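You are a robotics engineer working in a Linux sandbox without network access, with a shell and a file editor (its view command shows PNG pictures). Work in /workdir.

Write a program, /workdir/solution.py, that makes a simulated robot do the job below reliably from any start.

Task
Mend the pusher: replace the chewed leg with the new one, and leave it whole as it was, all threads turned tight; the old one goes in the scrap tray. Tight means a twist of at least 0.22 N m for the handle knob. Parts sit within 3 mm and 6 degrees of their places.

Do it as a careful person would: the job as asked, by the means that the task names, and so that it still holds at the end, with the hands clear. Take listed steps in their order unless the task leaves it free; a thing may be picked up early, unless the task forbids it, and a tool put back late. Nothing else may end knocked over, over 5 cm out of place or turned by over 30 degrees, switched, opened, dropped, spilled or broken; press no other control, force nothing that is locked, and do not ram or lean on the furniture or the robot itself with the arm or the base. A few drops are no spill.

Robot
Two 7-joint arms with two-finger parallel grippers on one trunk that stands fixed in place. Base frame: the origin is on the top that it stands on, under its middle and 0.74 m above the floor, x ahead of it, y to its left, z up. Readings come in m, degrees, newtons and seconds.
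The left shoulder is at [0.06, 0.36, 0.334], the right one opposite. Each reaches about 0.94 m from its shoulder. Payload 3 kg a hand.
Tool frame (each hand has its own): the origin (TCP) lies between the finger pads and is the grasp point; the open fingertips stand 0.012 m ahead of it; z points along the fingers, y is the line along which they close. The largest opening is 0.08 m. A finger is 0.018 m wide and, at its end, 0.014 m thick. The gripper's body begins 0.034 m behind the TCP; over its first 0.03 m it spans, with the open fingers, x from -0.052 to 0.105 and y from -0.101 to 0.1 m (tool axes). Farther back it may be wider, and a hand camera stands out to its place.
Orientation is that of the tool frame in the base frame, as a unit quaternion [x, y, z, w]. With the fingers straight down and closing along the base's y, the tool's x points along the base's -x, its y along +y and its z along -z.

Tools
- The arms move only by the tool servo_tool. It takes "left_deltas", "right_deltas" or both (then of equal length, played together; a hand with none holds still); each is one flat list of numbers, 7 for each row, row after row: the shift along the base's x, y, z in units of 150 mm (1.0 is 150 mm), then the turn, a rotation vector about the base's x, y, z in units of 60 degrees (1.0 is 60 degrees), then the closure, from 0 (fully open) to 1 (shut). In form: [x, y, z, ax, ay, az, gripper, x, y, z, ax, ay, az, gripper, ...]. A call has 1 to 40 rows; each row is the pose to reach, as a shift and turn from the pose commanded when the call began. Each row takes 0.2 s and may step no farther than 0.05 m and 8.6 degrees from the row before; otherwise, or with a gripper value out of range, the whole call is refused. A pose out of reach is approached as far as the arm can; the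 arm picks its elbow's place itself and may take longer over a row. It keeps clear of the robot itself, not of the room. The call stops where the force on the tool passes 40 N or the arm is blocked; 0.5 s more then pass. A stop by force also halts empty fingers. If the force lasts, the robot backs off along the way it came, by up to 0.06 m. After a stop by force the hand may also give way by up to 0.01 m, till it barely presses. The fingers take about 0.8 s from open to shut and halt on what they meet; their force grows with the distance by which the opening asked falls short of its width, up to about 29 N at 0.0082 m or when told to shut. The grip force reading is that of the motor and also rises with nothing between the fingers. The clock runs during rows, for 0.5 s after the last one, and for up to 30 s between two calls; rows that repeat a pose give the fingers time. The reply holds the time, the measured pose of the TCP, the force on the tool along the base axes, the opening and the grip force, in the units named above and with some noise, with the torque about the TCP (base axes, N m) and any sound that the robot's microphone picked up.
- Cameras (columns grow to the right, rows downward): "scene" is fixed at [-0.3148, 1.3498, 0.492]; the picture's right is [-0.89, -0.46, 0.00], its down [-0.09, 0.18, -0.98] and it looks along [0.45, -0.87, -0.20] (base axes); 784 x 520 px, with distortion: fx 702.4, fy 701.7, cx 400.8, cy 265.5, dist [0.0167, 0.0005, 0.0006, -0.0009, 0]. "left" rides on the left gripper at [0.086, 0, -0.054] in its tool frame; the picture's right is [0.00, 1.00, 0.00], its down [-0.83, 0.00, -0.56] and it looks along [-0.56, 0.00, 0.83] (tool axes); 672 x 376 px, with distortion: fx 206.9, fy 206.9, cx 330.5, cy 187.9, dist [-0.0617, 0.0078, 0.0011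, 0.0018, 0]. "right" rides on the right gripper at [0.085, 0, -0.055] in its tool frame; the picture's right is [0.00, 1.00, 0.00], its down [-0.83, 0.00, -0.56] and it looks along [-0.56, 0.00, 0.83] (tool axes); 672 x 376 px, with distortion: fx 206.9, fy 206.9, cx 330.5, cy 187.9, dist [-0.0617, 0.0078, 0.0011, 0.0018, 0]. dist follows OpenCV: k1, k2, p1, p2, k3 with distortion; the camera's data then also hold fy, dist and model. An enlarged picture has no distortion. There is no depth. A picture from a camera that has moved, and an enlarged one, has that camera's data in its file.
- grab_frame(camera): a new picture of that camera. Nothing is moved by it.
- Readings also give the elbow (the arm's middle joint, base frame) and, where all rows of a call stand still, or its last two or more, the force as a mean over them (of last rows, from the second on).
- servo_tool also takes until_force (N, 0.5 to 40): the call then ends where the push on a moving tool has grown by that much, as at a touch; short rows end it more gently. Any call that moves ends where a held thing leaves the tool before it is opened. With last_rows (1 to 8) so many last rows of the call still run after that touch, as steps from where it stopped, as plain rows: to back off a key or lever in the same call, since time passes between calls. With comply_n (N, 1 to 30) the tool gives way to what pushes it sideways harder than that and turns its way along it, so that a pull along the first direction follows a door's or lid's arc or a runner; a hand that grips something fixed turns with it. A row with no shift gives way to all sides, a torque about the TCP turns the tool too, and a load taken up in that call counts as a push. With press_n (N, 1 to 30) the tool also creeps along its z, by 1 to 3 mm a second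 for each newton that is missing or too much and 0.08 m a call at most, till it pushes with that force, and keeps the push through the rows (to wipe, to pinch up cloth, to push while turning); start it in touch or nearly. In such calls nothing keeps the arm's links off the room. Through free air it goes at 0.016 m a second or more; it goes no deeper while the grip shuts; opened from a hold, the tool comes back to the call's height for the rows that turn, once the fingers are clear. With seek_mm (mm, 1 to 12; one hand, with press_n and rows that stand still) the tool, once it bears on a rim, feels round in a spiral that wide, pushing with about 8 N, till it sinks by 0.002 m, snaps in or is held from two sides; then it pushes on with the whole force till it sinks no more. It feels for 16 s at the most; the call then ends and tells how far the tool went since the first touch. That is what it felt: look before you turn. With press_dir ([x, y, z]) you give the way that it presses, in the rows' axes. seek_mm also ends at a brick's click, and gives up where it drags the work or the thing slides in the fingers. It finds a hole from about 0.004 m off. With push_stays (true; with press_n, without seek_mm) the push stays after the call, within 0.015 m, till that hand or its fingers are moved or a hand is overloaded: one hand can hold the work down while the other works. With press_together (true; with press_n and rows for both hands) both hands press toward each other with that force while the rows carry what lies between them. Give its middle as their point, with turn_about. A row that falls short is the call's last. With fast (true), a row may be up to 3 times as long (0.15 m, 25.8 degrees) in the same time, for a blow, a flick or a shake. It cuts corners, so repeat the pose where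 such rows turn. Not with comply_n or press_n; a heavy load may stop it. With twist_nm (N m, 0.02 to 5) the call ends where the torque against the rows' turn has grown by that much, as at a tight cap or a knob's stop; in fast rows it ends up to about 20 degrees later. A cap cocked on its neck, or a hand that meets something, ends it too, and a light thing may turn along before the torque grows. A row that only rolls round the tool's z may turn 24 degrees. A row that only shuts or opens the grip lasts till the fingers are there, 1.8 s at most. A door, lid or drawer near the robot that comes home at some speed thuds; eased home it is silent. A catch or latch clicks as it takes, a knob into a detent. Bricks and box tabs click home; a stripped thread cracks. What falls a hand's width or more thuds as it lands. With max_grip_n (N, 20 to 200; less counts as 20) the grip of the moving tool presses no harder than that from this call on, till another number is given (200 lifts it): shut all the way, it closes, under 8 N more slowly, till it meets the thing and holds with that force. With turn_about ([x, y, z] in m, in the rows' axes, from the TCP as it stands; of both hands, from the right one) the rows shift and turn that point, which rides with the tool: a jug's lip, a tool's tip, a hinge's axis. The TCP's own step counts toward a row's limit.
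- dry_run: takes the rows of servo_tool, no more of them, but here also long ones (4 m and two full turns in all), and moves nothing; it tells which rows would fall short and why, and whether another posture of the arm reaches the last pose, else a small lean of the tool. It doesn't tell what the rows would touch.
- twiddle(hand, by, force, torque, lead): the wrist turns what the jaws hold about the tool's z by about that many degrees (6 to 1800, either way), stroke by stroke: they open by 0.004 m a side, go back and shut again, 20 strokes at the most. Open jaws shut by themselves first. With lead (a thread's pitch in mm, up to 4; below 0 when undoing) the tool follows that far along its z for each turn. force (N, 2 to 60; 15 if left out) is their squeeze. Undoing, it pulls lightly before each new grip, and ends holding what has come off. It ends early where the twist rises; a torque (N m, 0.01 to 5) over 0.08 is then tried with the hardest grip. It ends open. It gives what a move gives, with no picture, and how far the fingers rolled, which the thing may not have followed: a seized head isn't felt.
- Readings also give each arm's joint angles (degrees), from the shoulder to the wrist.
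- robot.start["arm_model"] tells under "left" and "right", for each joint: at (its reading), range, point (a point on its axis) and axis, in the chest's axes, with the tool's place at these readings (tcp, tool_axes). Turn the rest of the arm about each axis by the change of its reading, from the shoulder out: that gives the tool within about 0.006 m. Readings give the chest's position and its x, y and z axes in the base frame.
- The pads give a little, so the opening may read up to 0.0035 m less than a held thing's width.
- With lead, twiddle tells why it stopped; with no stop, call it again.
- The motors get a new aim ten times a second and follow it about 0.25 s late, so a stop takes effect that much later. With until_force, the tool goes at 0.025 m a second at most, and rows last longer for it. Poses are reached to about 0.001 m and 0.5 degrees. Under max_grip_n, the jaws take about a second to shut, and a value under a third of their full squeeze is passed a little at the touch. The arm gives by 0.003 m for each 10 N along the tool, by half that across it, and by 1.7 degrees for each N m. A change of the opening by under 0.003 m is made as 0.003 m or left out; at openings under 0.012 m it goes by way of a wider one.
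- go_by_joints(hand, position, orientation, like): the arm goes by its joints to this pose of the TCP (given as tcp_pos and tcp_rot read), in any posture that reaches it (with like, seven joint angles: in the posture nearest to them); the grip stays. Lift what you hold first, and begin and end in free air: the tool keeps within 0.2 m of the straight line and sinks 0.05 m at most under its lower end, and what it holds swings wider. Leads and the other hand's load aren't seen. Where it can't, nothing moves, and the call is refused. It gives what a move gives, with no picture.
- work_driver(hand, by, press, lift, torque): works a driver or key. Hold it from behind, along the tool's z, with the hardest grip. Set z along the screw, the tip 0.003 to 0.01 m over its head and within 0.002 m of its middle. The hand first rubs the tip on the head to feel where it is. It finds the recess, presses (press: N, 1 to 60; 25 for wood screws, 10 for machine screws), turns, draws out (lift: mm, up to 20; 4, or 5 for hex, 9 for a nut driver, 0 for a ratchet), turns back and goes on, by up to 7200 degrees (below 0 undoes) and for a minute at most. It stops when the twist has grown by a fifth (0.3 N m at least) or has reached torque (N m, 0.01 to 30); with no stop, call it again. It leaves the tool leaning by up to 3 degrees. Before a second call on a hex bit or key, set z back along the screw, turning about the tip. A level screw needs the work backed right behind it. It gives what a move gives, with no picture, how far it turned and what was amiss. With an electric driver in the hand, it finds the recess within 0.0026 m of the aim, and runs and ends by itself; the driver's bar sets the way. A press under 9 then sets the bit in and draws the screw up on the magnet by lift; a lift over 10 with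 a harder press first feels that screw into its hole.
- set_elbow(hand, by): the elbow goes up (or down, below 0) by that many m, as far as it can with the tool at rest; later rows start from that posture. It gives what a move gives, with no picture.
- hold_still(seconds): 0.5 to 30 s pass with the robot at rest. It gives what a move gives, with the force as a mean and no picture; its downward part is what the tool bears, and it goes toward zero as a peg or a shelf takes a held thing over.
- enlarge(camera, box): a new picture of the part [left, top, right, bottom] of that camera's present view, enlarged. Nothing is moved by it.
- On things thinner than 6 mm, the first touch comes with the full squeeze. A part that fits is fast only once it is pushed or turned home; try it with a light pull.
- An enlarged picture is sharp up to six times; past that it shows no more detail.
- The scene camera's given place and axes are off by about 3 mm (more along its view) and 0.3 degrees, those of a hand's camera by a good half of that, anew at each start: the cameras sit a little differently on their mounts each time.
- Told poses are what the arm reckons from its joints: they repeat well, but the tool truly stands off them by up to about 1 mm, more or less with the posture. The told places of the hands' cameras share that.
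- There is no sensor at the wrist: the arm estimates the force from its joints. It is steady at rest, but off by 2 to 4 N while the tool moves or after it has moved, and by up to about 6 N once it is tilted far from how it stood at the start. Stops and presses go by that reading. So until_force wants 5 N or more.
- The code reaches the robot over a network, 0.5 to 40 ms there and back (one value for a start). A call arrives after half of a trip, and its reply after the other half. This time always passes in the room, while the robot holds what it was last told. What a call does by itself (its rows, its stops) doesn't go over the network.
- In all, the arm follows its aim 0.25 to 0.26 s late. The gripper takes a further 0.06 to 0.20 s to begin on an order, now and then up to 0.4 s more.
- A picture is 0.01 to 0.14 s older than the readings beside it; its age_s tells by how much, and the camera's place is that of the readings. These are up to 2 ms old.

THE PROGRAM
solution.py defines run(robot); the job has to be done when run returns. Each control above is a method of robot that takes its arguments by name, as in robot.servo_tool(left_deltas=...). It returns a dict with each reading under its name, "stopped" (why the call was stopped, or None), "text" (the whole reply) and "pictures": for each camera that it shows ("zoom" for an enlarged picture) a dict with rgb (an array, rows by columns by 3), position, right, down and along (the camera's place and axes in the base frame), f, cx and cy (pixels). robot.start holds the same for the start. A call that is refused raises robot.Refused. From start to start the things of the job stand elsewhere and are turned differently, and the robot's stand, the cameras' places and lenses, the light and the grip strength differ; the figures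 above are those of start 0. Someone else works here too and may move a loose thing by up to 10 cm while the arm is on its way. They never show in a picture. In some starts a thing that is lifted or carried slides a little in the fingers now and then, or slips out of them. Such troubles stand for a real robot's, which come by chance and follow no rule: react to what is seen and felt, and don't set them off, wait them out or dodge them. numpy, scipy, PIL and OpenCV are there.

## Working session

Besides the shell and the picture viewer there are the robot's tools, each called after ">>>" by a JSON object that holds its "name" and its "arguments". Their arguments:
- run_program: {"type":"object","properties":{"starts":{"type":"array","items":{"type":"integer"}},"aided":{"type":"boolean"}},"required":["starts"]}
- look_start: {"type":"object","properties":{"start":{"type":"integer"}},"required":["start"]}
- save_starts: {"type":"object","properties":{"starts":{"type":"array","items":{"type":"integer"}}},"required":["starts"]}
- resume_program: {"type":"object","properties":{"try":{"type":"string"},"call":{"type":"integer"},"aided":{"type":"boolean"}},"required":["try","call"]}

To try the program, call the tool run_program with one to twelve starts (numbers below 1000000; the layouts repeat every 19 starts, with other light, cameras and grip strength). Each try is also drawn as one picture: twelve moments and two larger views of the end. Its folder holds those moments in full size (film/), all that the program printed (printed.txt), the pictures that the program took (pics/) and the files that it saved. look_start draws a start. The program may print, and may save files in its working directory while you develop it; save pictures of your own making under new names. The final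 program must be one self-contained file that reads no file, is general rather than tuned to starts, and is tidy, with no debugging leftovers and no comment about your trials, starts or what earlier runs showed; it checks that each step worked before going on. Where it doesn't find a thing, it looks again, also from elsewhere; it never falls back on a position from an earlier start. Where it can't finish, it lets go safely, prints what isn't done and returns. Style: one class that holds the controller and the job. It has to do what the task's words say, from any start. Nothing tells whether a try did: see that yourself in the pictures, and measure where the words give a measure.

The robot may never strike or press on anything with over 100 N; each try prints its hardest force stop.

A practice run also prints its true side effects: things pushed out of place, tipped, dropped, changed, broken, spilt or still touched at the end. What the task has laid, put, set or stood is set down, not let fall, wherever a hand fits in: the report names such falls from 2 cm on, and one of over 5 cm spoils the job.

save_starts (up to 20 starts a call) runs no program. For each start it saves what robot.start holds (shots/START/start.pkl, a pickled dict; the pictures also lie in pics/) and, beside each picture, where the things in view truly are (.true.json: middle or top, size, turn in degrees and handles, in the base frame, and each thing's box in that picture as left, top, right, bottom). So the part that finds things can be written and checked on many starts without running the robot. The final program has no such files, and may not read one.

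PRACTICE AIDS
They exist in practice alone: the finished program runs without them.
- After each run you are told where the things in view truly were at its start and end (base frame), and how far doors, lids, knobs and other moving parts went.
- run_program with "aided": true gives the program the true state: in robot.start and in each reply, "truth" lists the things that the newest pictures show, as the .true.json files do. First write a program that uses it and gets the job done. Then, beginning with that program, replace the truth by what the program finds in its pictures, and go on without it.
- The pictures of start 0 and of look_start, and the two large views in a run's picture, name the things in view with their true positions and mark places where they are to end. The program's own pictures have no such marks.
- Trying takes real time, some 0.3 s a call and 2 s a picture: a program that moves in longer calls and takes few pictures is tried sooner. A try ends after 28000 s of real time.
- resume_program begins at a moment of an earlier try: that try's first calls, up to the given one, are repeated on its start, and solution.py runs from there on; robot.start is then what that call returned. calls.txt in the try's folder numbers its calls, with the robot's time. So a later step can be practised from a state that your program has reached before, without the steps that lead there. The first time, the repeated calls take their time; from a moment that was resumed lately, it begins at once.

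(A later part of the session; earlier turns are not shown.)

```bash
cd /workdir && sed -n 560,960p src/c_job.py
```

```text
    def peek(self, name, goal):
        """Look past the load at the thing that it is to go into, from beside its goal."""
        load = self.held()
        above = raised(goal, 0.1 - goal[2, 3]) @ np.linalg.inv(self.taken)
        poses = np.array([above @ frame(0.035, y) for y in (0.06, -0.06)])
        heights = self.heights()
        cost = (self.effort(self.hand, poses, heights)
                + crowding(heights, poses @ self.taken, self.footprint(load)))
        self.travel(poses[cost.argmin()])
        view = self.look()
        self.see_in_hand(load, view)
        self.find(name, view)

    def views_round(self, pose):
        """Three near views from all sides, taken above the nearest spot that the arm has room at."""
        spots = GRID[::2, ::2, :2].reshape(-1, 2)
        cost = (20 * np.linalg.norm(spots - pose[:2, 3], axis=1) + 99 * (spots[:, 0] > 0.42)
                + self.strain(self.hand, self.with_wrist(self.hand, *spots.T, 0, -45)))
        views = []
        for wrist in (-165, -45, 70):
            self.travel(self.with_wrist(self.hand, *spots[cost.argmin()], 0.21, wrist))
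            views.append(self.look())
        return views

    def overview(self):
        """High views of the whole workplace by the working hand."""
        views = []
        self.rise(0.25)
        for y, yaw in ((0.19, 90), (0.19, 0), (-0.17, 0), (-0.17, -90)):
            self.travel(frame(0.38, SIDE[self.hand] * y, 0.36, SIDE[self.hand] * yaw) @ DOWN)
            views.append(self.look())
        return views

    def survey(self):
        """Find the pusher, the tray and the new leg, and map what else is on the table."""
        self.holder.clear()
        for self.hand in HANDS:
            self.rise(0.38)
        outer, inner = sorted(HANDS, key=lambda hand: -SIDE[hand] * self.aim[hand][1, 3])
        self.hand = inner
        self.move(frame(0.45, SIDE[inner] * 0.15, 0.38, heading(self.aim[inner])) @ DOWN)
        self.use(inner)
        views = self.overview()
        for name in ("sole", "tray", "new leg"):
            self.put(name, None, frame(0.3))
            if name == "sole":
                for part in SEATS.keys() - {"sole", "new leg"}:
                    self.holder[part], self.local[part] = "sole", SEATS[part]
            if not self.seek(views, name, 1.0):
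                self.use(outer if self.hand == inner else inner)
                views = self.overview()
                if not self.seek(views, name, 1.0):
                    raise RuntimeError(f"the {name} is nowhere to be seen")
        self.map_table(views)

    def map_table(self, views):
        """Mark the bare table; take small things on it as low, large ones as rising slopes."""
        views = [masked(view, self.scene(), 3) for view in views]
        match, seen = evidence(views, GRID, TABLE)
        apart = CELL * ndimage.distance_transform_edt(top_view(self.scene(), MAP_X, MAP_Y)[0] == 0)
        wide = (match * seen > 0.5).any(axis=0) | ((apart < 0.09) & ~seen.any(axis=0))
        patches, _ = ndimage.label(ndimage.binary_opening(ndimage.binary_closing(wide), iterations=2))
        wide = patches == np.bincount(patches[patches > 0]).argmax()
        row = np.arange(len(MAP_X))[:, None]
        last_bare = np.maximum.accumulate(np.where(wide, row, -1), axis=0)
        slope = np.minimum(0.012 + 1.5 * CELL * (row - last_bare), 0.28)
        # Past the table's side edges it ends early, and nothing tall stands there.
        short = ndimage.binary_dilation(last_bare[-1] < 0.75 * np.median(last_bare[-1]), iterations=3)
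        outside = np.minimum.accumulate(short) | np.minimum.accumulate(short[::-1])[::-1]
        small = ndimage.binary_opening(unlike_table(views, GRID + (0, 0, 0.016)), np.ones((2, 2)))
        self.bare = ndimage.binary_opening(wide & ~outside & ~(small & (apart > 0.04)), iterations=2)
        self.clutter = np.float32(np.where(wide | outside, 0.025, slope)
                                  * (~self.bare & (last_bare >= 0) & ~self.robot_cells(0.05)))

    def calibrate(self, hand):
        """Find a hand camera's true seat from three views of the pusher round one spot."""
        self.use(hand)
        views = self.views_round(self.pose("sole"))
        self.find("sole", views[0])
        pose, support, mount = fit(views, self.model("sole"), self.scene(self.group("sole")),
                                   upright(self.pose("sole")), STANDING, (6, 3, 2, 2), MOUNT)
        if support < SURE:
            raise RuntimeError("the views of the pusher do not agree")
        self.mount[self.hand] = self.mount[self.hand] @ mount
        scars = [self.scars(views, pose @ SEATS[leg]) for leg in ("old leg", "good leg")]
        self.put("sole", None, pose)
        if scars[1] > scars[0]:
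            self.put("sole", None, pose @ frame(yaw=180))
            for knob in KNOBS:
                self.local[knob] = self.local[knob] @ frame(yaw=180)

    def scars(self, views, leg):
        """The share of a leg's top that the saw has marked black."""
        points = carry(leg, np.array([(x, 0.002 * y, 0.043) for x in np.arange(-0.085, 0.085, 0.001)
                                      for y in (-1, 1)]))
        match, seen = evidence(views, points[None], ORANGE)
        for shown, view in zip(seen, views):
            eye = view.camera[:3, 3]
            shown &= cast(self.scene(), eye, points - eye)[0] > 0.97
        return (seen & (match < 0.3)).sum() / max(seen.sum(), 1)

    def see_in_hand(self, name, view):
        """Fit the held thing, which may have slid or tipped between the pads."""
        tool, slack = self.tool(self.hand), KNOB_IN_HAND if name in KNOBS else IN_HAND
        guesses = self.variants(name, tool @ self.taken)[:3 if name in KNOBS else 1]
        pose, support = self.best_fit([view], name, guesses, slack, (10, 5, 3, 2))
        if support < SURE:
            guesses = [tool @ nudge([x, 0, z, 0, lean, 0]) @ self.taken for x in (-0.012, 0, 0.012)
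                       for z in (0, 0.004) for lean in (-0.12, 0, 0.12)]
            pose, support = self.best_fit([view], name, guesses, slack, (20, 10, 5, 3, 2))
        if support < LIKELY:
            self.lost.add(name)
            raise RuntimeError(f"the {name} does not sit well in the hand")
        self.put(name, self.hand, pose)

    def see_seated(self, name, view):
        """Fit a part where it sits on the sole; gives its step from its proper seat."""
        seat = self.pose("sole") @ SEATS[name]
        guesses = self.variants(name, self.pose(name)) if name in KNOBS else [seat]
        pose, support = self.best_fit([view], name, guesses,
                                      KNOB_SEATED if name in KNOBS else SEATED, (8, 4, 2, 2))
        if support < LIKELY:
            self.lost.add(name)
            raise RuntimeError(f"the {name} is not on the pusher")
        self.put(name, "sole", pose)
        return offset(seat, pose)

    def check_seated(self, name):
        view = self.look()
        self.find("sole", view, leeway=1.0)
        return self.see_seated(name, view)

    # ---- Choosing

    def free_spots(self, name, rest=np.eye(4)):
        """Places on the bare table for a thing that is to rest like this, with a cost for each."""
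        heights = np.maximum(self.heights(self.group(name)), np.float32(0.02) * ~self.bare)
        spots = GRID[::4, ::4][widened(heights, 0.025)[::4, ::4] == 0]
        turns = np.array([0]) if name in KNOBS else np.arange(-180, 180, 15)
        here = self.pose(name)
        poses = frame(spots[:, :1], spots[:, 1:2], 0, heading(here) + turns).reshape(-1, 4, 4)
        cost = crowding(heights, poses, self.footprint(name, rest))
        cost += np.tile(0.003 * abs(turns), len(spots))
        cost += 3 * np.linalg.norm(poses[:, :2, 3] - here[:2, 3], axis=1)
        cost += heights_under(widened(np.float32(~self.bare), 0.08), poses, np.zeros((1, 3)))[:, 0]
        cost += np.interp(np.linalg.norm(poses[:, :2, 3], axis=1), (0.15, 0.21, 0.26), (8, 1, 0))
        elbow_room = 0.175 if name == "handle" else 0.075
        keep_off = [(self.pose(other), elbow_room) for other in {"sole", "tray", "new leg"} - {name}]
        # A leg that slips at its seat falls beside it, and the hand needs room to take it there.
        for pose, radius in keep_off + [(self.pose("sole") @ frame(y=-0.08), 0.07)]:
            cost += 40 * np.maximum(radius - np.linalg.norm(poses[:, :2, 3] - pose[:2, 3], axis=1), 0)
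        return poses, cost

    def choose(self, name, goals, costs, onto=None):
        """The easiest hand, grip and goal for moving a thing, or None if there is no way."""
        # A part that is to be fitted is taken near its middle, a seated leg clear of the studs.
        offsets = GRIPS[name].offsets[:1 if onto == "sole" else 3 if self.holder[name] == "sole" else 4]
        if self.held():
            grips = [(self.hand, np.linalg.inv(self.local[name]), 0)]
            if onto == "sole" and not self.well_held(name):
                return None
        else:
            here = self.heights(self.group(self.root(name)))
            grips = [(hand, grip_on(name, yaw, along), 25 * along + self.reluctance(hand))
                     for hand in HANDS for along in offsets
                     for yaw in range(0, 360, 18 if name in KNOBS else 180)]
            grips = [(hand, grip, cost + self.effort(hand, (self.pose(name) @ grip)[None], here)[0])
                     for hand, grip, cost in grips]
            grips = sorted(grips, key=lambda option: option[2])[:12]
        there = self.heights(self.group(name) + (self.group(onto) if onto and name not in KNOBS else []))
        keep = np.argsort(costs)[:2500]
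        goals, costs, options = goals[keep], costs[keep], []
        for hand, grip, cost in grips:
            total = cost + costs + self.effort(hand, goals @ grip, there)
            options += [(total[i] + 2 * rank, hand, grip, goals[i])
                        for rank, i in enumerate(np.argsort(total)[:4])]
        for cost, hand, grip, goal in sorted(options, key=lambda option: option[0])[:16]:
            if cost < 25:
                self.use(hand)
                if self.reachable(self.errand(name, grip, goal)):
                    return SimpleNamespace(grip=grip, goal=goal, cost=cost)
        return None

    def reluctance(self, hand):
        """The cost of changing hands, and of a hand's setbacks in the present step."""
        return 0.7 * (hand != self.hand) + 3 * max(self.setbacks.count(hand) - 1, 0)

    def well_held(self, name):
        """Whether the load hangs level and near its middle, as it must for a close fit."""
        local = self.local[name]
        return abs(local[0, 3]) < GRIPS[name].offsets[0] + 0.012 and -local[2, 2] > np.cos(0.06)

    def effort(self, hand, poses, heights):
        return self.strain(hand, poses) + crowding(heights, poses, UNDERSIDE)

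    def errand(self, name, grip, goal):
        """The poses that the working hand would pass in bringing a thing to a goal."""
        start, poses = self.aim[self.hand], []
        if not self.held():
            take = self.pose(name) @ grip
            poses, start = self.route(start, raised(take, 0.07)) + [take] * 3, raised(take, 0.05)
        return poses + self.route(start, raised(goal @ grip, 0.04), name, grip) + [goal @ grip]

    # ---- Taking and putting

    def pick(self, name, grip):
        """Look at a thing from just above, take it and lift it clear."""
        style, root = GRIPS[name], self.root(name)
        self.opening[self.hand] = 0.08
        self.travel(raised(self.pose(name) @ grip, 0.07))
        self.untwist()
        view, before = self.look(), self.pose(name)
        self.find(root, view)
        if root != name:
            self.see_seated(name, view)
        if name == "old leg" and root != name and self.scars([view], self.pose(name)) < 0.05:
            raise RuntimeError("this leg shows no saw marks")
        pose = self.pose(name)
        pose = frame(*pose[:2, 3], max(pose[2, 3], SEATS[name][2, 3] * (root != name)),
                     heading(before if name in KNOBS else pose))
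        self.opening[self.hand] = style.opening
        self.close_in(name, pose @ grip, 0.025)
        self.check_gap(name)
        self.take(name, np.linalg.inv(grip) @ frame(yaw=heading(self.pose(name)) - heading(pose)))
        self.move(raised(self.aim[self.hand], style.entry if root != name else 0.012), 0.008)
        self.see_in_hand(name, self.look())
        self.lost.discard(name)

    def close_in(self, name, tool, height):
        """Feel the way down round a thing from this height and shut the fingers on it."""
        self.lost.add(name)
        self.move(raised(tool, height))
        if self.move(tool, 0.005, until_force=9) and (self.tool(self.hand) - tool)[2, 3] > 0.004:
            raise RuntimeError(f"the fingers landed on the {name}")
        self.set_jaws(0)

    def take(self, name, local):
        self.holder[name], self.local[name], self.taken = self.hand, local, local
        self.width = self.reading("finger_gap")

    def check_gap(self, name):
        if abs(self.reading("finger_gap") - GRIPS[name].width) > 0.004:
            raise RuntimeError(f"the fingers missed the {name}")

    def lower(self, goal, force=7):
        """Go down until the load bears on something; gives how far short of the goal that is."""
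        if not self.move(raised(goal, 0.006), 0.004, until_force=force):
            self.move(raised(goal, -0.005), 0.002, until_force=force)
        return self.tool(self.hand)[2, 3] - goal[2, 3]

    def release(self, name, holder, pose):
        self.put(name, holder, pose)
        self.set_jaws(max(GRIPS[name].opening, self.width + 0.013))
        self.move(raised(self.aim[self.hand], 0.07))
        self.opening[self.hand] = 0.08

    def set_down(self, name, goal, onto=None):
        """Stand the held thing on the table, or in the tray."""
        if onto:
            inside = np.linalg.inv(self.pose(onto)) @ goal
            self.peek(onto, goal)
            goal = upright(self.pose(onto)) @ inside
        tool, doubtful = goal @ np.linalg.inv(self.local[name]), name in self.lost
        self.travel(raised(tool, 0.04 if onto or doubtful else 0.015))
        if abs(self.lower(tool, 12 if doubtful else 7)) > 0.006 and not doubtful:
            self.lost.add(name)
            raise RuntimeError(f"the {name} did not come to stand")
        self.release(name, onto, goal)

    def insert(self, name, goal):
        """Line the held part up with its seat by eye and slide it down into it."""
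        style = GRIPS[name]
        seat = np.linalg.inv(self.pose("sole")) @ goal
        for x, y in ((0, 0), (0, 0), (1, 0), (-1, 0), (0, -1), (0, 1), (2, 0), (-2, 0)):
            shift = (x, y - 2.5 * (name in LEGS))
            if name in BARS:
                self.peek("sole", self.pose("sole") @ seat)
            self.travel(raised(self.seat_pose(name, seat, shift), style.entry + 0.004))
            for _ in range(3):
                view = self.look()
                self.see_in_hand(name, view)
                if not self.well_held(name):
                    raise RuntimeError(f"the {name} has shifted in the fingers")
                if name not in BARS:
                    self.find("sole", view)
                goal = self.seat_pose(name, seat, shift)
                step = offset(self.tool(self.hand), raised(goal, style.entry))
                self.move(raised(goal, style.entry), 0.01)
                if np.linalg.norm(step[:2]) + 0.1 * np.linalg.norm(step[3:]) < 0.003:
                    break
            if name in LEGS:
                # It comes down beside the sole and is laid flat against it before its lugs enter.
                self.move(raised(goal, 0.023), 0.004, until_force=7)
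                goal = self.seat_pose(name, seat, (x, 1.5))
                self.move(raised(goal, (self.tool(self.hand) - goal)[2, 3] + 0.001), 0.001)
            if abs(self.lower(raised(goal, 0.008 * (name in KNOBS)))) < 0.003:
                return
            self.move(raised(goal, style.entry), 0.01)
        raise RuntimeError(f"the {name} does not go in")

    def seat_pose(self, name, seat, shift):
        """The tool pose that puts the held part on its seat, or so many mm beside it."""
        seat = upright(self.pose("sole")) @ frame(*0.001 * np.array(shift)) @ seat
        if name not in KNOBS:
            return seat @ np.linalg.inv(self.local[name])
        level = frame(yaw=heading(self.aim[self.hand])) @ DOWN
        return frame(*seat[:3, 3] - carry(level, self.local[name][:3, 3])) @ level

    def bring(self, name, aims, onto=None):
        """Take a thing for one of the goals that aims() gives, if need be by way of the table."""
        for _ in range(3):
            if not self.held():
                plan = self.choose(name, *aims(), onto) or self.choose(name, *self.relay_spots(name))
                if not plan:
                    raise RuntimeError(f"no hand reaches the {name}")
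                self.pick(name, plan.grip)
            plan = self.choose(name, *aims(), onto)
            if plan:
                return plan.goal
            self.unload(aims()[0])
        raise RuntimeError(f"there is no way to bring the {name} to its place")

    def relay_spots(self, name, rest=np.eye(4)):
        """Free places that both hands reach."""
        poses, cost = self.free_spots(name, rest)
        for hand in HANDS:
            reach = np.linalg.norm(poses[:, :2, 3] - self.base[hand], axis=1)
            cost += np.interp(reach, (0.28, 0.36, 0.62, 0.75), (3, 0, 0, 3))
        return poses, cost

    def unload(self, ends=None):
        """Put the load down as near upright as may be, where it is easy to take on to one of ends."""
        name, rest = self.held(), np.eye(4)
        if name in self.lost:
            rest = righted(self.local[name])[1] if name in KNOBS else DOWN @ self.local[name]
            rest = grounded(SHAPES[name], np.linalg.inv(upright(rest)) @ rest)
        goals, costs = self.turned(name, *self.relay_spots(name, rest))
        heights = widened(self.heights(), 0.015)
        if tilt(rest) > 45:
            grips = sorted(fallen_grips(name, rest), key=lambda grip: grip[2])[:4]
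            costs += np.min([cost + self.effort(hand, goals @ tool, heights)
                             for tool, _, cost in grips for hand in HANDS], axis=0)
        elif ends is not None:
            grips = [grip_on(name, yaw, GRIPS[name].offsets[0]) for yaw in (0, 180)]
            for hand in HANDS:
                costs += np.min([self.effort(hand, goals @ grip, heights)
                                 + self.strain(hand, ends @ grip).min() for grip in grips], axis=0).clip(0, 8)
        plan = self.choose(name, goals @ rest, costs)
        if not plan:
            raise RuntimeError(f"there is no room for the {name}")
        self.set_down(name, plan.goal)

    def turned(self, name, poses, costs):
        """Goals for a knob in every turn, since any will do; other goals as they are."""
        if name not in KNOBS:
            return poses, costs
        turns = np.arange(-180, 180, 30)[:, None]
        return (frame(*poses[:, :3, 3].T, heading(self.pose(name)) + turns).reshape(-1, 4, 4),
                (costs + 0.002 * abs(turns)).ravel())

    # ---- Retrieving

    def retrieve(self, name):
        """Find a lost thing again and, unless it is in its place, stand it on a free spot."""
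        for turn in range(7):
            self.hunt(name)
            if name in ("sole", "tray") or self.settled(name, 10 if turn else 0.1):
                self.lost.remove(name)
                return
            width = self.take_fallen(name)
            if not width:
                self.drag(name)
                continue
            along, camera = np.linalg.inv(self.taken)[0, [3, 0]]
            if (name not in KNOBS and abs(roll_of(-self.taken[2])) > TOPPLED and along * camera > 0.08
                    and abs(self.width - width) < 0.008):
                self.hand_over(name)
            self.unload()
        raise RuntimeError(f"the {name} can't be stood up")

    def settled(self, name, crowd):
        """Whether a part is on its seat, scrapped, or standing with no more than this crowding."""
        pose = self.pose(name)
        if self.seated(name, pose):
            seat = self.pose("sole") @ SEATS[name]
            if name in KNOBS:
                rise = (pose - seat)[2, 3]
                if rise < 0.006 or self.unwound[name] <= FREE:
                    self.unwound[name] = np.clip(360 * rise / PITCH - 300, 0, THREAD)
                seat = frame(*seat[:2, 3], pose[2, 3], heading(pose))
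            self.put(name, "sole", seat)
        elif name == "old leg" and self.in_tray(name):
            self.put(name, "tray", pose)
        elif (tilt(pose) < (15 if name in KNOBS else 5) and pose[2, 3] < 0.004
              and crowding(self.heights([name]), upright(pose)[None], self.footprint(name))[0] < crowd):
            self.put(name, None, upright(pose))
        else:
            return False
        return True
```

```bash
cd /workdir && sed -n 960,1331p src/c_job.py; cat src/dev.py
```

```text
    def in_tray(self, name):
        points = carry(np.linalg.inv(self.pose("tray")) @ self.pose(name), spots_on(SHAPES[name]))
        return (abs(points) < (0.135, 0.0425, 0.055)).all()

    def takes(self, name, heights):
        """The ways to take a part as it lies: cost, tool pose, width and the hand's underside."""
        for tool, width, cost in fallen_grips(name, self.pose(name)):
            points = hand_points(width + 0.014)
            lift = heights_under(np.minimum(heights, 0.004), tool[None], points).max() + 0.002
            yield cost, raised(tool, max(lift, 0)), width, points

    def take_fallen(self, name):
        """Pick a part up as it lies; gives its expected width there, or None if there is no room."""
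        heights = self.heights([name])
        choice = self.approach([(cost, crowding(heights, tool[None], points)[0], [tool], width)
                                for cost, tool, width, points in self.takes(name, heights)])
        if not choice:
            return None
        (tool,), width = choice
        self.opening[self.hand] = width + 0.014
        self.close_in(name, tool, 0.05)
        self.move(raised(tool, 0.012), 0.004)
        if self.reading("finger_gap") < 0.006:
            raise RuntimeError(f"the fingers missed the {name}")
        self.take(name, np.linalg.inv(tool) @ self.pose(name))
        clear = tool if name in KNOBS else raised(levelled(tool), 0.12 * abs(tool[2, 0]))
        self.move(raised(clear, GRIPS[name].entry + 0.015), 0.008)
        return width

    def approach(self, options):
        """Of (cost, crowding, tool poses, detail), go above the easiest that a hand can pass.

        With each setback the choice is left more to chance, so that a bad one is not repeated.
        """
        ranked = []
        for (cost, crowd, poses, detail), hand in product(options, HANDS):
            strain = self.strain(hand, np.array(poses)).max()
            if max(crowd, strain) < 10:
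                cost += self.chance.uniform(0, 1.5 * len(self.setbacks) - 1)
                ranked.append((cost + crowd + strain + self.reluctance(hand), hand, poses, detail))
        for _, hand, poses, detail in sorted(ranked, key=lambda option: option[0])[:12]:
            self.use(hand)
            hover = raised(poses[0], 0.2 - poses[0][2, 3])
            if self.reachable(self.route(self.aim[hand], hover)[::-2][::-1] + poses):
                self.travel(hover)
                self.untwist()
                return poses, detail
        return None

    def ways_out(self, name, heights):
        """The best few shifts along the table after which a part can be taken, with their costs."""
        pose, angles = self.pose(name), np.radians(np.arange(0, 360, 15))
        steps = np.multiply.outer(np.arange(0.015, 0.151, 0.015), [np.cos(angles), np.sin(angles)])
        ways = frame(steps[:, 0], steps[:, 1]).reshape(-1, 4, 4)
        ground = np.maximum(heights, np.float32(0.02) * ~self.bare)
        hits = (heights_under(ground, ways @ pose, spots_on(SHAPES[name])) > 0.003).mean(axis=1)
        costs = 20 * np.linalg.norm(ways[:, :2, 3], axis=1)
        costs += 300 * hits.reshape(len(steps), -1).cumsum(axis=0).ravel()
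        costs += np.min([cost + crowding(heights, ways @ tool, points) + self.strain(hand, ways @ tool)
                         for cost, tool, _, points in self.takes(name, heights) for hand in HANDS], axis=0)
        return [(costs[i], ways[i]) for i in np.argsort(costs)[:20] if costs[i] < 25]

    def touches(self, name):
        """Poses of the shut fingertips on a part's upper side, and a cost that favours its middle."""
        pose, span = self.pose(name), np.arange(-0.04, 0.041, CELL)
        xs, ys = carry(pose, spots_on(SHAPES[name])).mean(axis=0)[:2, None] + span
        relief = top_view([(SHAPES[name], pose)], xs, ys)[0]
        relief = (relief > 0) * widened(np.float32(relief), 0.01)
        i, j = np.argwhere(relief > 0)[::2].T
        poses = frame(xs[i], ys[j], relief[i, j] + 0.012, np.arange(0, 360, 15)[:, None]) @ DOWN
        return poses.reshape(-1, 4, 4), np.tile(60 * np.hypot(span[i], span[j]), len(poses))

    def drag(self, name):
        """Draw a part out into the open, with the shut fingertips pressed onto it."""
        pose, heights, options = self.pose(name), self.heights([name]), []
        touches, costs = self.touches(name)
        for cost, way in self.ways_out(name, heights):
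            crowds = np.max([crowding(heights, frame(*share * way[:2, 3]) @ touches, hand_points(0))
                             for share in np.linspace(0, 1, 4)], axis=0)
            options += [(cost + costs[i], crowds[i], [touches[i], way @ touches[i]], way)
                        for i in np.argsort(costs + crowds)[:60]]
        choice = self.approach(options)
        if not choice:
            raise RuntimeError(f"no hand reaches the {name}")
        (touch, _), way = choice
        self.opening[self.hand] = 0
        self.move(raised(touch, 0.03))
        if self.move(raised(touch, -0.016), 0.003, until_force=6):
            self.move(way @ self.aim[self.hand], 0.004, press_n=6)
            self.put(name, None, way @ pose)
        self.rise(0.2)

    def hand_over(self, name):
        """Pass a fallen bar to the other hand, which takes it by its top or else by its side."""
        giver, point = self.hand, np.linalg.inv(self.taken)[:3, 3]
        roll, end = roll_of(-self.taken[2]), np.sign(point[0])
        next_roll = 90 * np.sign(roll) * (abs(roll) > 135)
        grip = frame(*point) @ rolled(-roll) @ frame(yaw=90 - 90 * end) @ DOWN
        place, width = grip_across(name, next_roll, -GRIPS[name].offsets[0] * end)
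        other_grip = place @ frame(yaw=90 + 90 * end) @ DOWN
        bar = min((frame(0.41, 0, 0.33, yaw) @ rolled((roll + next_roll) / 2) for yaw in (0, 180)),
                  key=lambda bar: SIDE[giver] * (bar @ grip)[1, 2])
        self.travel(levelled(bar @ grip))
        self.untwist()
        self.move(bar @ grip)
        self.hand = OTHER[giver]
        try:
            self.opening[self.hand] = 0.07
            self.travel(bar @ other_grip @ frame(z=-0.15))
            self.move(bar @ other_grip @ frame(z=-0.04))
            if not self.move(bar @ other_grip, 0.005, until_force=9):
                self.set_jaws(0)
                if abs(self.reading("finger_gap") - width) < 0.005:
                    self.take(name, np.linalg.inv(other_grip))
                    self.hand = giver
        finally:
            self.set_jaws(0.07)
            self.move(self.aim[self.hand] @ frame(z=-0.15))
            self.use(self.holder[name])
        self.move(levelled(self.aim[self.hand]))

    # ---- Knobs

    def knob_plans(self, knob, soles, heights):
        """For each hand and facing: its cost of working on a knob, at each pose of the sole."""
        outward = soles @ SEATS[knob] @ frame(z=TURNING_HEIGHT, yaw=180 * (knob == KNOBS[0]))
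        return {(hand, facing): 0.5 * (facing == 180) + np.max(
            [self.effort(hand, outward @ frame(yaw=facing + yaw) @ DOWN, heights)
             for yaw in np.linspace(-SWING, SWING, 7)], axis=0) for hand in HANDS for facing in (0, 180)}

    def over_knob(self, knob, turn):
        """The tool pose for turning a knob, so many degrees from the camera pointing outward."""
        z = SEATS[knob][2, 3] + TURNING_HEIGHT + PITCH * np.clip(self.unwound[knob], 0, THREAD) / 360
        return frame(*self.axis, z, heading(self.pose("sole")) + 180 * (knob == KNOBS[0]) + turn) @ DOWN

    def stud(self, knob):
        return (self.pose("sole") @ SEATS[knob])[:2, 3]

    def see_knob(self, knob, leeway):
        """Look at a knob on the pusher; where its height belies the count of turns, trust that."""
        seen = 360 * self.check_seated(knob)[2] / PITCH
        if np.linalg.norm(self.stud(knob) - self.axis) > leeway:
            raise RuntimeError("the pusher has shifted")
        if abs(seen - min(self.unwound[knob], THREAD)) > 900:
            self.unwound[knob] = np.clip(seen, 0, THREAD)

    def reach_knob(self, knob):
        """Bring the open fingers of a hand down round a knob; gives the hand's facing."""
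        self.axis = self.stud(knob)
        plans = self.knob_plans(knob, self.pose("sole")[None], self.heights(self.group("sole")))
        for hand, facing in sorted(plans, key=lambda key: plans[key][0] + self.reluctance(key[0])):
            self.use(hand)
            hover = raised(self.over_knob(knob, facing), 0.06)
            swing = [self.over_knob(knob, facing + yaw) for yaw in (0, SWING, 0, -SWING)]
            if self.reachable(self.route(self.aim[hand], hover)[::-3][::-1] + swing):
                break
        else:
            raise RuntimeError(f"no hand reaches the {knob}")
        self.opening[hand] = 0.08
        self.travel(hover)
        self.untwist()
        self.see_knob(knob, 0.015)
        self.axis = self.stud(knob)
        self.opening[hand] = GRIPS[knob].opening
        self.move(raised(self.over_knob(knob, facing), 0.025))
        if self.move(self.over_knob(knob, facing), 0.005, until_force=9):
            raise RuntimeError(f"the fingers landed on the {knob}")
        return facing

    def stroke(self, knob, facing, sense):
        """Take hold of a knob and turn it as far as the hand can. True if it resisted hard."""
        # A lobe has to point straight at one of the pads, or the grip would squeeze the knob out.
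        lobe = heading(self.pose(knob)) + 90 - heading(self.over_knob(knob, facing - SWING * sense))
        skip = max(0, (sense * lobe + 6) % 36 - 6)
        aim, start = self.aim[self.hand], self.over_knob(knob, facing - (SWING - skip) * sense)
        level = frame(*start[:3, 3], heading(aim)) @ DOWN
        rows = self.straight(aim, level) + helix(level, wrap(heading(start) - heading(aim)), 22, 0)
        self.servo(rows + rows[-1:], [GRIPS[knob].opening] * len(rows) + [0])
        self.check_gap(knob)
        if self.unwound[knob] > FREE:  # it only lies on its stud, and a turn would drag the pusher
            return False
        if self.unwound[knob] < (200 if sense < 0 else 100):
            turned, resisted = self.firm_turn(knob, sense)
        else:
            turned, resisted = 2 * SWING - skip, False
            self.servo(helix(start, turned * sense, 22, PITCH))
        self.unwound[knob] += turned * sense
        self.local[knob] = self.local[knob] @ frame(z=PITCH * turned * sense / 360, yaw=turned * sense)
        return resisted

    def let_go(self, knob):
        if not self.opening[self.hand]:
            self.set_jaws(GRIPS[knob].opening)
        self.see_knob(knob, 0.007)

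    def firm_turn(self, knob, sense):
        """Turn the held knob by one lobe while pressing the pusher onto the table to hold it.

        The press slants toward the pusher's middle, so that the far end grips the table too.
        """
        start, inward = self.aim[self.hand], self.pose("sole")[:2, 3] - self.stud(knob)
        press = {"press_n": float(min(18, 0.56 * self.reading("grip_force"))),
                 "press_dir": [*(0.27 * inward / np.linalg.norm(inward)).tolist(), -0.96]}
        self.servo([start] * 6, **press)
        aim, stop = self.aim[self.hand], {"twist_nm": TIGHT} if sense < 0 else {}
        stopped = self.servo(helix(aim, 72 * sense, 4, 0), **press, **stop)
        end = self.tool(self.hand)
        # The press leaves the arm's aim some way below the tool, so this lift may come out short.
        with suppress(RuntimeError):
            self.servo([end, raised(end, 0.008)], [GRIPS[knob].opening] * 2)
        self.aim[self.hand] = self.tool(self.hand)
        if start[2, 3] - end[2, 3] > 0.005:
            raise RuntimeError(f"the {knob} slid between the pads")
        return abs(wrap(heading(end) - heading(aim))), stopped

    def unscrew(self, knob):
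        facing = self.reach_knob(knob)
        for _ in range(36):
            self.stroke(knob, facing, 1)
            if self.unwound[knob] > FREE:
                self.take(knob, np.linalg.inv(frame(z=TURNING_HEIGHT) @ DOWN))
                self.move(raised(self.aim[self.hand], GRIPS[knob].entry), 0.005)
                self.see_in_hand(knob, self.look())
                return
            self.let_go(knob)
        raise RuntimeError(f"the {knob} does not come off")

    def tighten(self, knob):
        """Screw a knob down until it has three times resisted hard and is seen to turn no farther."""
        facing, stalls = self.reach_knob(knob), 0
        for _ in range(40):
            before = heading(self.local[knob])
            stalls = stalls + 1 if self.stroke(knob, facing, -1) else 0
            self.let_go(knob)
            gain = abs((heading(self.local[knob]) - before + 36) % 72 - 36)
            if stalls > 4 or stalls > 2 and gain < 7:
                self.move(raised(self.aim[self.hand], 0.06))
                if self.unwound[knob] > 300:
                    raise RuntimeError(f"the {knob} has jammed above its seat")
                return
        raise RuntimeError(f"the {knob} does not come tight")

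    # ---- The job

    def sites(self):
        """Places for the pusher near its own, with the cost of the knob work at each."""
        here = self.pose("sole")
        steps = np.arange(-0.16, 0.161, 0.02)
        moves = np.array([(x, y, yaw) for x in steps for y in steps for yaw in range(-90, 91, 15)])
        poses = frame(*(here[:2, 3] + moves[:, :2]).T, 0, heading(here) + moves[:, 2])
        heights = self.heights(self.group("sole"))
        work = sum(np.min(list(self.knob_plans(knob, poses, heights).values()), axis=0) for knob in KNOBS)
        room = crowding(np.maximum(heights, np.float32(0.02) * ~self.bare), poses, self.footprint("sole"))
        return poses, work + room + 8 * np.linalg.norm(moves * [1, 1, 0.0015], axis=1)

    def make_room(self):
        """Move the pusher if a knob stands where no hand can work on it with ease."""
        here, heights = self.pose("sole"), self.heights(self.group("sole"))
        if self.home is None:
            self.home = here
        if self.held() or any(min(self.knob_plans(knob, here[None], heights).values())[0] > 4
                              for knob in KNOBS):
            self.set_down("sole", self.bring("sole", self.sites))

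    def put_back(self):
        step = offset(self.home, self.pose("sole"))
        if self.held() or np.linalg.norm(step[:2]) > 0.02 or abs(step[5]) > np.radians(12):
            self.set_down("sole", self.bring("sole", lambda: (self.home[None], np.zeros(1))))

    def take_off(self, name):
        """Take a part off the pusher and stand it on the table."""
        if name in KNOBS and self.holder[name] == "sole":
            self.unscrew(name)
        if self.holder[name]:
            self.set_down(name, self.bring(name, lambda: self.turned(name, *self.free_spots(name))))

    def scrap(self, name):
        def aims():
            steps = np.array([(x, y) for x in (0, -0.012, 0.012) for y in (0, -0.01, 0.01)])
            return (np.array([self.pose("tray") @ frame(x, y, 0.004, yaw) @ frame(y=-0.005)
                              for yaw in (0, 180) for x, y in steps]),
                    np.tile(60 * np.linalg.norm(steps, axis=1), 2))
        if self.holder[name] != "tray":
            self.set_down(name, self.bring(name, aims, "tray"), "tray")
            pose, support = self.best_fit([self.look()], name, [self.pose(name)], STANDING, (8, 4, 2, 2))
            self.put(name, "tray", pose)
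            if support < LIKELY or not self.in_tray(name):
                self.lost.add(name)
                raise RuntimeError(f"the {name} is not seen in the tray")

    def assemble(self, name):
        def aims():
            flips = (0, 180) if name in BARS else (0,)
            poses = np.array([self.pose("sole") @ SEATS[name] @ frame(yaw=yaw) for yaw in flips])
            return self.turned(name, poses, np.array(flips) / 45)
        if name in KNOBS and self.holder[name] == "sole" and self.unwound[name] > FREE:
            self.unscrew(name)
        if self.holder[name] != "sole":
            self.insert(name, self.bring(name, aims, "sole"))
            seat = self.pose("sole") @ SEATS[name]
            if name in KNOBS:
                self.unwound[name] = THREAD
                seat = raised(seat, PITCH * THREAD / 360)
            self.release(name, "sole", seat)
        if name in KNOBS:
            self.tighten(name)
        elif np.linalg.norm(self.check_seated(name)[:3]) > 0.0028:
            self.lost.add(name)
            raise RuntimeError(f"the {name} is not right down in its seat")

    def attempt(self, task, step, *arguments):
        """Do a step; after a setback, set things right and try it afresh."""
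        self.setbacks = []
        while len(self.setbacks) < 8:
            try:
                if self.setbacks:
                    self.recover()
                step(*arguments)
                return True
            except (RuntimeError, ValueError, self.robot.Refused) as setback:
                print(f"Trying to {task}: {setback}")
                self.setbacks.append(self.hand)
        return False

    def back_off(self):
        """Get the hand up into free air, and the arm back into its natural posture."""
        with suppress(RuntimeError):
            if not self.held() and not self.opening[self.hand]:
                self.set_jaws(min(self.reading("finger_gap") + 0.016, 0.08))
        with suppress(RuntimeError):
            self.rise(0.2)
        self.untwist()
        with suppress(RuntimeError):
            self.move(levelled(self.aim[self.hand]))

    def recover(self):
        self.back_off()
        if OTHER[self.hand] in self.holder.values():
            self.use(OTHER[self.hand])
        if self.held() and (self.lost or len(self.setbacks) > 1):
            self.unload()
        for name in [name for name in SHAPES if name in self.lost]:
            self.retrieve(name)

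    def withdraw(self):
        """Set down what is still held and take the hands clear."""
        self.back_off()
        if self.held():
            self.lost.add(self.held())
            self.unload()
        self.use(self.hand)
        self.park()

    def mend(self):
        steps = [("find the things", self.survey),
                 *((f"set the {hand} camera true", self.calibrate, hand) for hand in HANDS),
                 ("make room round the pusher", self.make_room),
                 *((f"take the {name} off", self.take_off, name) for name in (*KNOBS, *BARS[::-1])),
                 ("put the old leg in the scrap tray", self.scrap, "old leg"),
                 *((f"fit the {name}", self.assemble, name)
                   for name in ("new leg", *BARS, *KNOBS[::-1])),
                 ("put the pusher back in its place", self.put_back)]
        while steps and self.attempt(*steps[0]):
            steps.pop(0)
        self.lost.clear()
        self.attempt("take the hands clear", self.withdraw)
        print("Not done: " + ", ".join(step[0] for step in steps) if steps else "The pusher is mended.")


def run(robot):
    PusherMender(robot).mend()


# ======== development harness (not part of the final program) ========
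import pickle, traceback, time, functools
np.set_printoptions(precision=4, suppress=True, linewidth=200)
TN={"sole":"pusher sole","good leg":"leg","new leg":"leg","old leg":"chewed leg","riser":"riser","handle":"pusher handle","first knob":"handle knob","second knob":"handle knob","tray":"scrap tray"}
TC={"sole":(0,0,0.0385),"good leg":(0,0.005,0.0215),"new leg":(0,0.005,0.0215),"old leg":(0,0.005,0.0215),"riser":(0,0,0.013),"handle":(0,0,0.038),"first knob":(0,0,0.0125),"second knob":(0,0,0.0125),"tray":(0,0,0.015)}
STOP=False
class Spy:
    def __init__(s,robot,log): s._r=robot; s._log=log; s.n=0; s.start=robot.start; s.Refused=robot.Refused; s.truth=None; s.pic=None
    def __getattr__(s,name):
        f=getattr(s._r,name)
        def g(**k):
            s.n+=1
            try: r=f(**k)
            except s._r.Refused as e: s._log('REFUSED',name,e); raise
            if name=='dry_run':
                if 'fall short' in r['text']: s._log('dry:',r['text'][r['text'].find('(row'):][:150])
            elif name in('grab_frame','enlarge'): s.truth=r.get('truth'); s.pic=r['pictures']
            elif r.get('stopped'):
                h='left' if 'left_deltas' in k else 'right'
                s._log('stop:',r['stopped'][:70],np.array(r[h+'_tcp_pos']),'F',r[h+'_contact_force'],'Tz',r[h+'_ft_torque'][2])
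            return r
        return g
class Dev(PusherMender):
    def __init__(s,robot):
        s.out=open('log.txt','w'); s.mv=open('moves.txt','w'); s.depth=0; s.shots=[]
        super().__init__(Spy(robot,s.log))
    def log(s,*a): print('%d %.0fs'%(s.robot.n,s.state['time_s']),' '*s.depth,*a,file=s.out,flush=True)
    def err(s,name,pose):
        T=[t for t in (s.robot.truth or []) if t['name']==TN[name]]
        if not T: return ''
        c=carry(pose,np.array(TC[name])); t=min(T,key=lambda t:np.linalg.norm(t['centre']-c))
        e=(c-t['centre'])@pose[:3,:3]*1000; m=72 if name in KNOBS else 180
        return 'err %.1f %.1f %.1f %.1f tilt %s'%(*e,(heading(pose)-t['yaw']+m/2)%m-m/2,t.get('tilt'))
    def look(s):
        v=super().look(); p=dict(s.robot.pic[s.hand]); p['rgb']=cv2.imencode('.png',np.ascontiguousarray(p['rgb']))[1]
        p.update(call=s.robot.n,hand=s.hand,tool=s.tool(s.hand),gap=s.reading('finger_gap'),mount=s.mount[s.hand],truth=s.robot.truth,poses={n:s.pose(n) for n in s.holder},holder=dict(s.holder),fits=[])
        s.shots.append(p); return v
    def best_fit(s,views,name,guesses,slack,reaches):
        pose,sup=super().best_fit(views,name,guesses,slack,reaches); o=offset(s.pose(name),pose)
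        if slack is FALLEN: return pose,sup
        s.log('fit %s/%s n%d sup %.2f d %.1f %.1f %.1f | %.1f %.1f %.1f'%(name,s.holder[name],len(guesses),sup,*o[:3]*1000,*np.degrees(o[3:])),s.err(name,pose))
        s.shots[-1]['fits'].append((name,pose,sup,slack,s.pose(name),{n:s.pose(n) for n in s.holder},s.group(name)))
        return pose,sup
    def servo(s,poses,openings=None,**o):
        a=s.aim[s.hand]; t0=s.state['time_s']
        try: return super().servo(poses,openings,**o)
        finally:
            t=s.tool(s.hand); e=offset(poses[-1],t); g=poses[-1]
            print('%d %.0fs %s n%d %.1fs'%(s.robot.n,s.state['time_s'],s.hand[0],len(poses),s.state['time_s']-t0),'to',g[:3,3],'%.1f'%heading(g),'err',np.round(e[:3]*1000,1),np.round(np.degrees(e[3:]),1),'gap',s.reading('finger_gap'),'F',s.reading('contact_force'),'Tz',s.reading('ft_torque')[2],'q',np.round(s.reading('joint angles')).astype(int),o,s.state['stopped'] or '',file=s.mv,flush=True)
            if np.linalg.norm(e[:3])>0.004 and not o: print(s.state['text'][:600],file=s.mv,flush=True)
    def stroke(s,knob,facing,sense):
        u=s.unwound[knob]; r=super().stroke(knob,facing,sense)
        p=s.shots[-1]; f=p['fits'][-1]; o=offset(f[5]['sole']@SEATS[knob],f[1])
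        s.log('< stroke %s u %.0f rise %.1f (%.1f) yaw %.1f turned %.0f %s gap %s'%(knob,u,o[2]*1000,u/288,np.degrees(o[5])%72,s.unwound[knob]-u,r,s.reading('finger_gap')))
        return r
    def locate(s,views,name,radius):
        ok=super().locate(views,name,radius); p=s.pose(name); s.shots[-1]['located']=(name,p,ok)
        s.log('located',name,ok,'at',np.round(1000*carry(np.linalg.inv(s.pose('sole'))@p,np.array(TC[name]))),'yaw %.0f tilt %.0f'%(wrap(heading(p)-heading(s.pose('sole'))),tilt(p)),s.err(name,p)); return ok
    def recover(s):
        if STOP: raise ValueError('stop at first setback')
        super().recover()
    def save(s,tag):
        pickle.dump({k:getattr(s,k) for k in ('aim','opening','mount','parked','hand','holder','local','bare','clutter','unwound','taken','width','lost','home')},open('state_%d.pkl'%s.robot.n,'wb'))
def traced(name,args=True,res=False,q=False):
    f=getattr(Dev,name)
    @functools.wraps(f)
    def g(s,*a,**k):
        txt=' '.join(x for x in a if isinstance(x,str))
        if args: s.log('>',name,txt,s.hand[0])
        s.depth+=1
        try: r=f(s,*a,**k)
        except RuntimeError as e:
            if s.depth==1: s.log('SETBACK',e)
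            raise
        finally: s.depth-=1
        if res: s.log('<',name,txt,('%s cost %.1f goal %s %.0f'%(s.hand,r.cost,r.goal[:2,3].round(3),heading(r.goal)) if hasattr(r,'cost') else np.round(np.array(r,float),4) if r is not None else None),*(['gap',s.reading('finger_gap'),s.reading('grip_force'),'z',s.tool(s.hand)[2,3],'q',np.round(s.reading('joint angles')).astype(int)] if q else []))
        return r
    setattr(Dev,name,g)
for n in ('survey','calibrate','unscrew','tighten','take_off','hunt','scrap','assemble','make_room','put_back','retrieve','drag','hand_over','take_fallen','overview','peek','unload','recover','insert','pick','set_down'): traced(n)
for n in ('choose','scars','settled','locate','reach_knob'): traced(n,False,True)
for n in ('lower','firm_turn','close_in'): traced(n,False,True,True)
MENDER=Dev
def run(robot):
    m=MENDER(robot); t=time.process_time()
    try: m.mend()
    except Exception: m.log(traceback.format_exc()); print('FAILED',traceback.format_exc()[-300:])
    m.log('end cpu %.0f'%(time.process_time()-t)); m.save('end')
    pickle.dump(m.shots,open('log.pkl','wb'))
```

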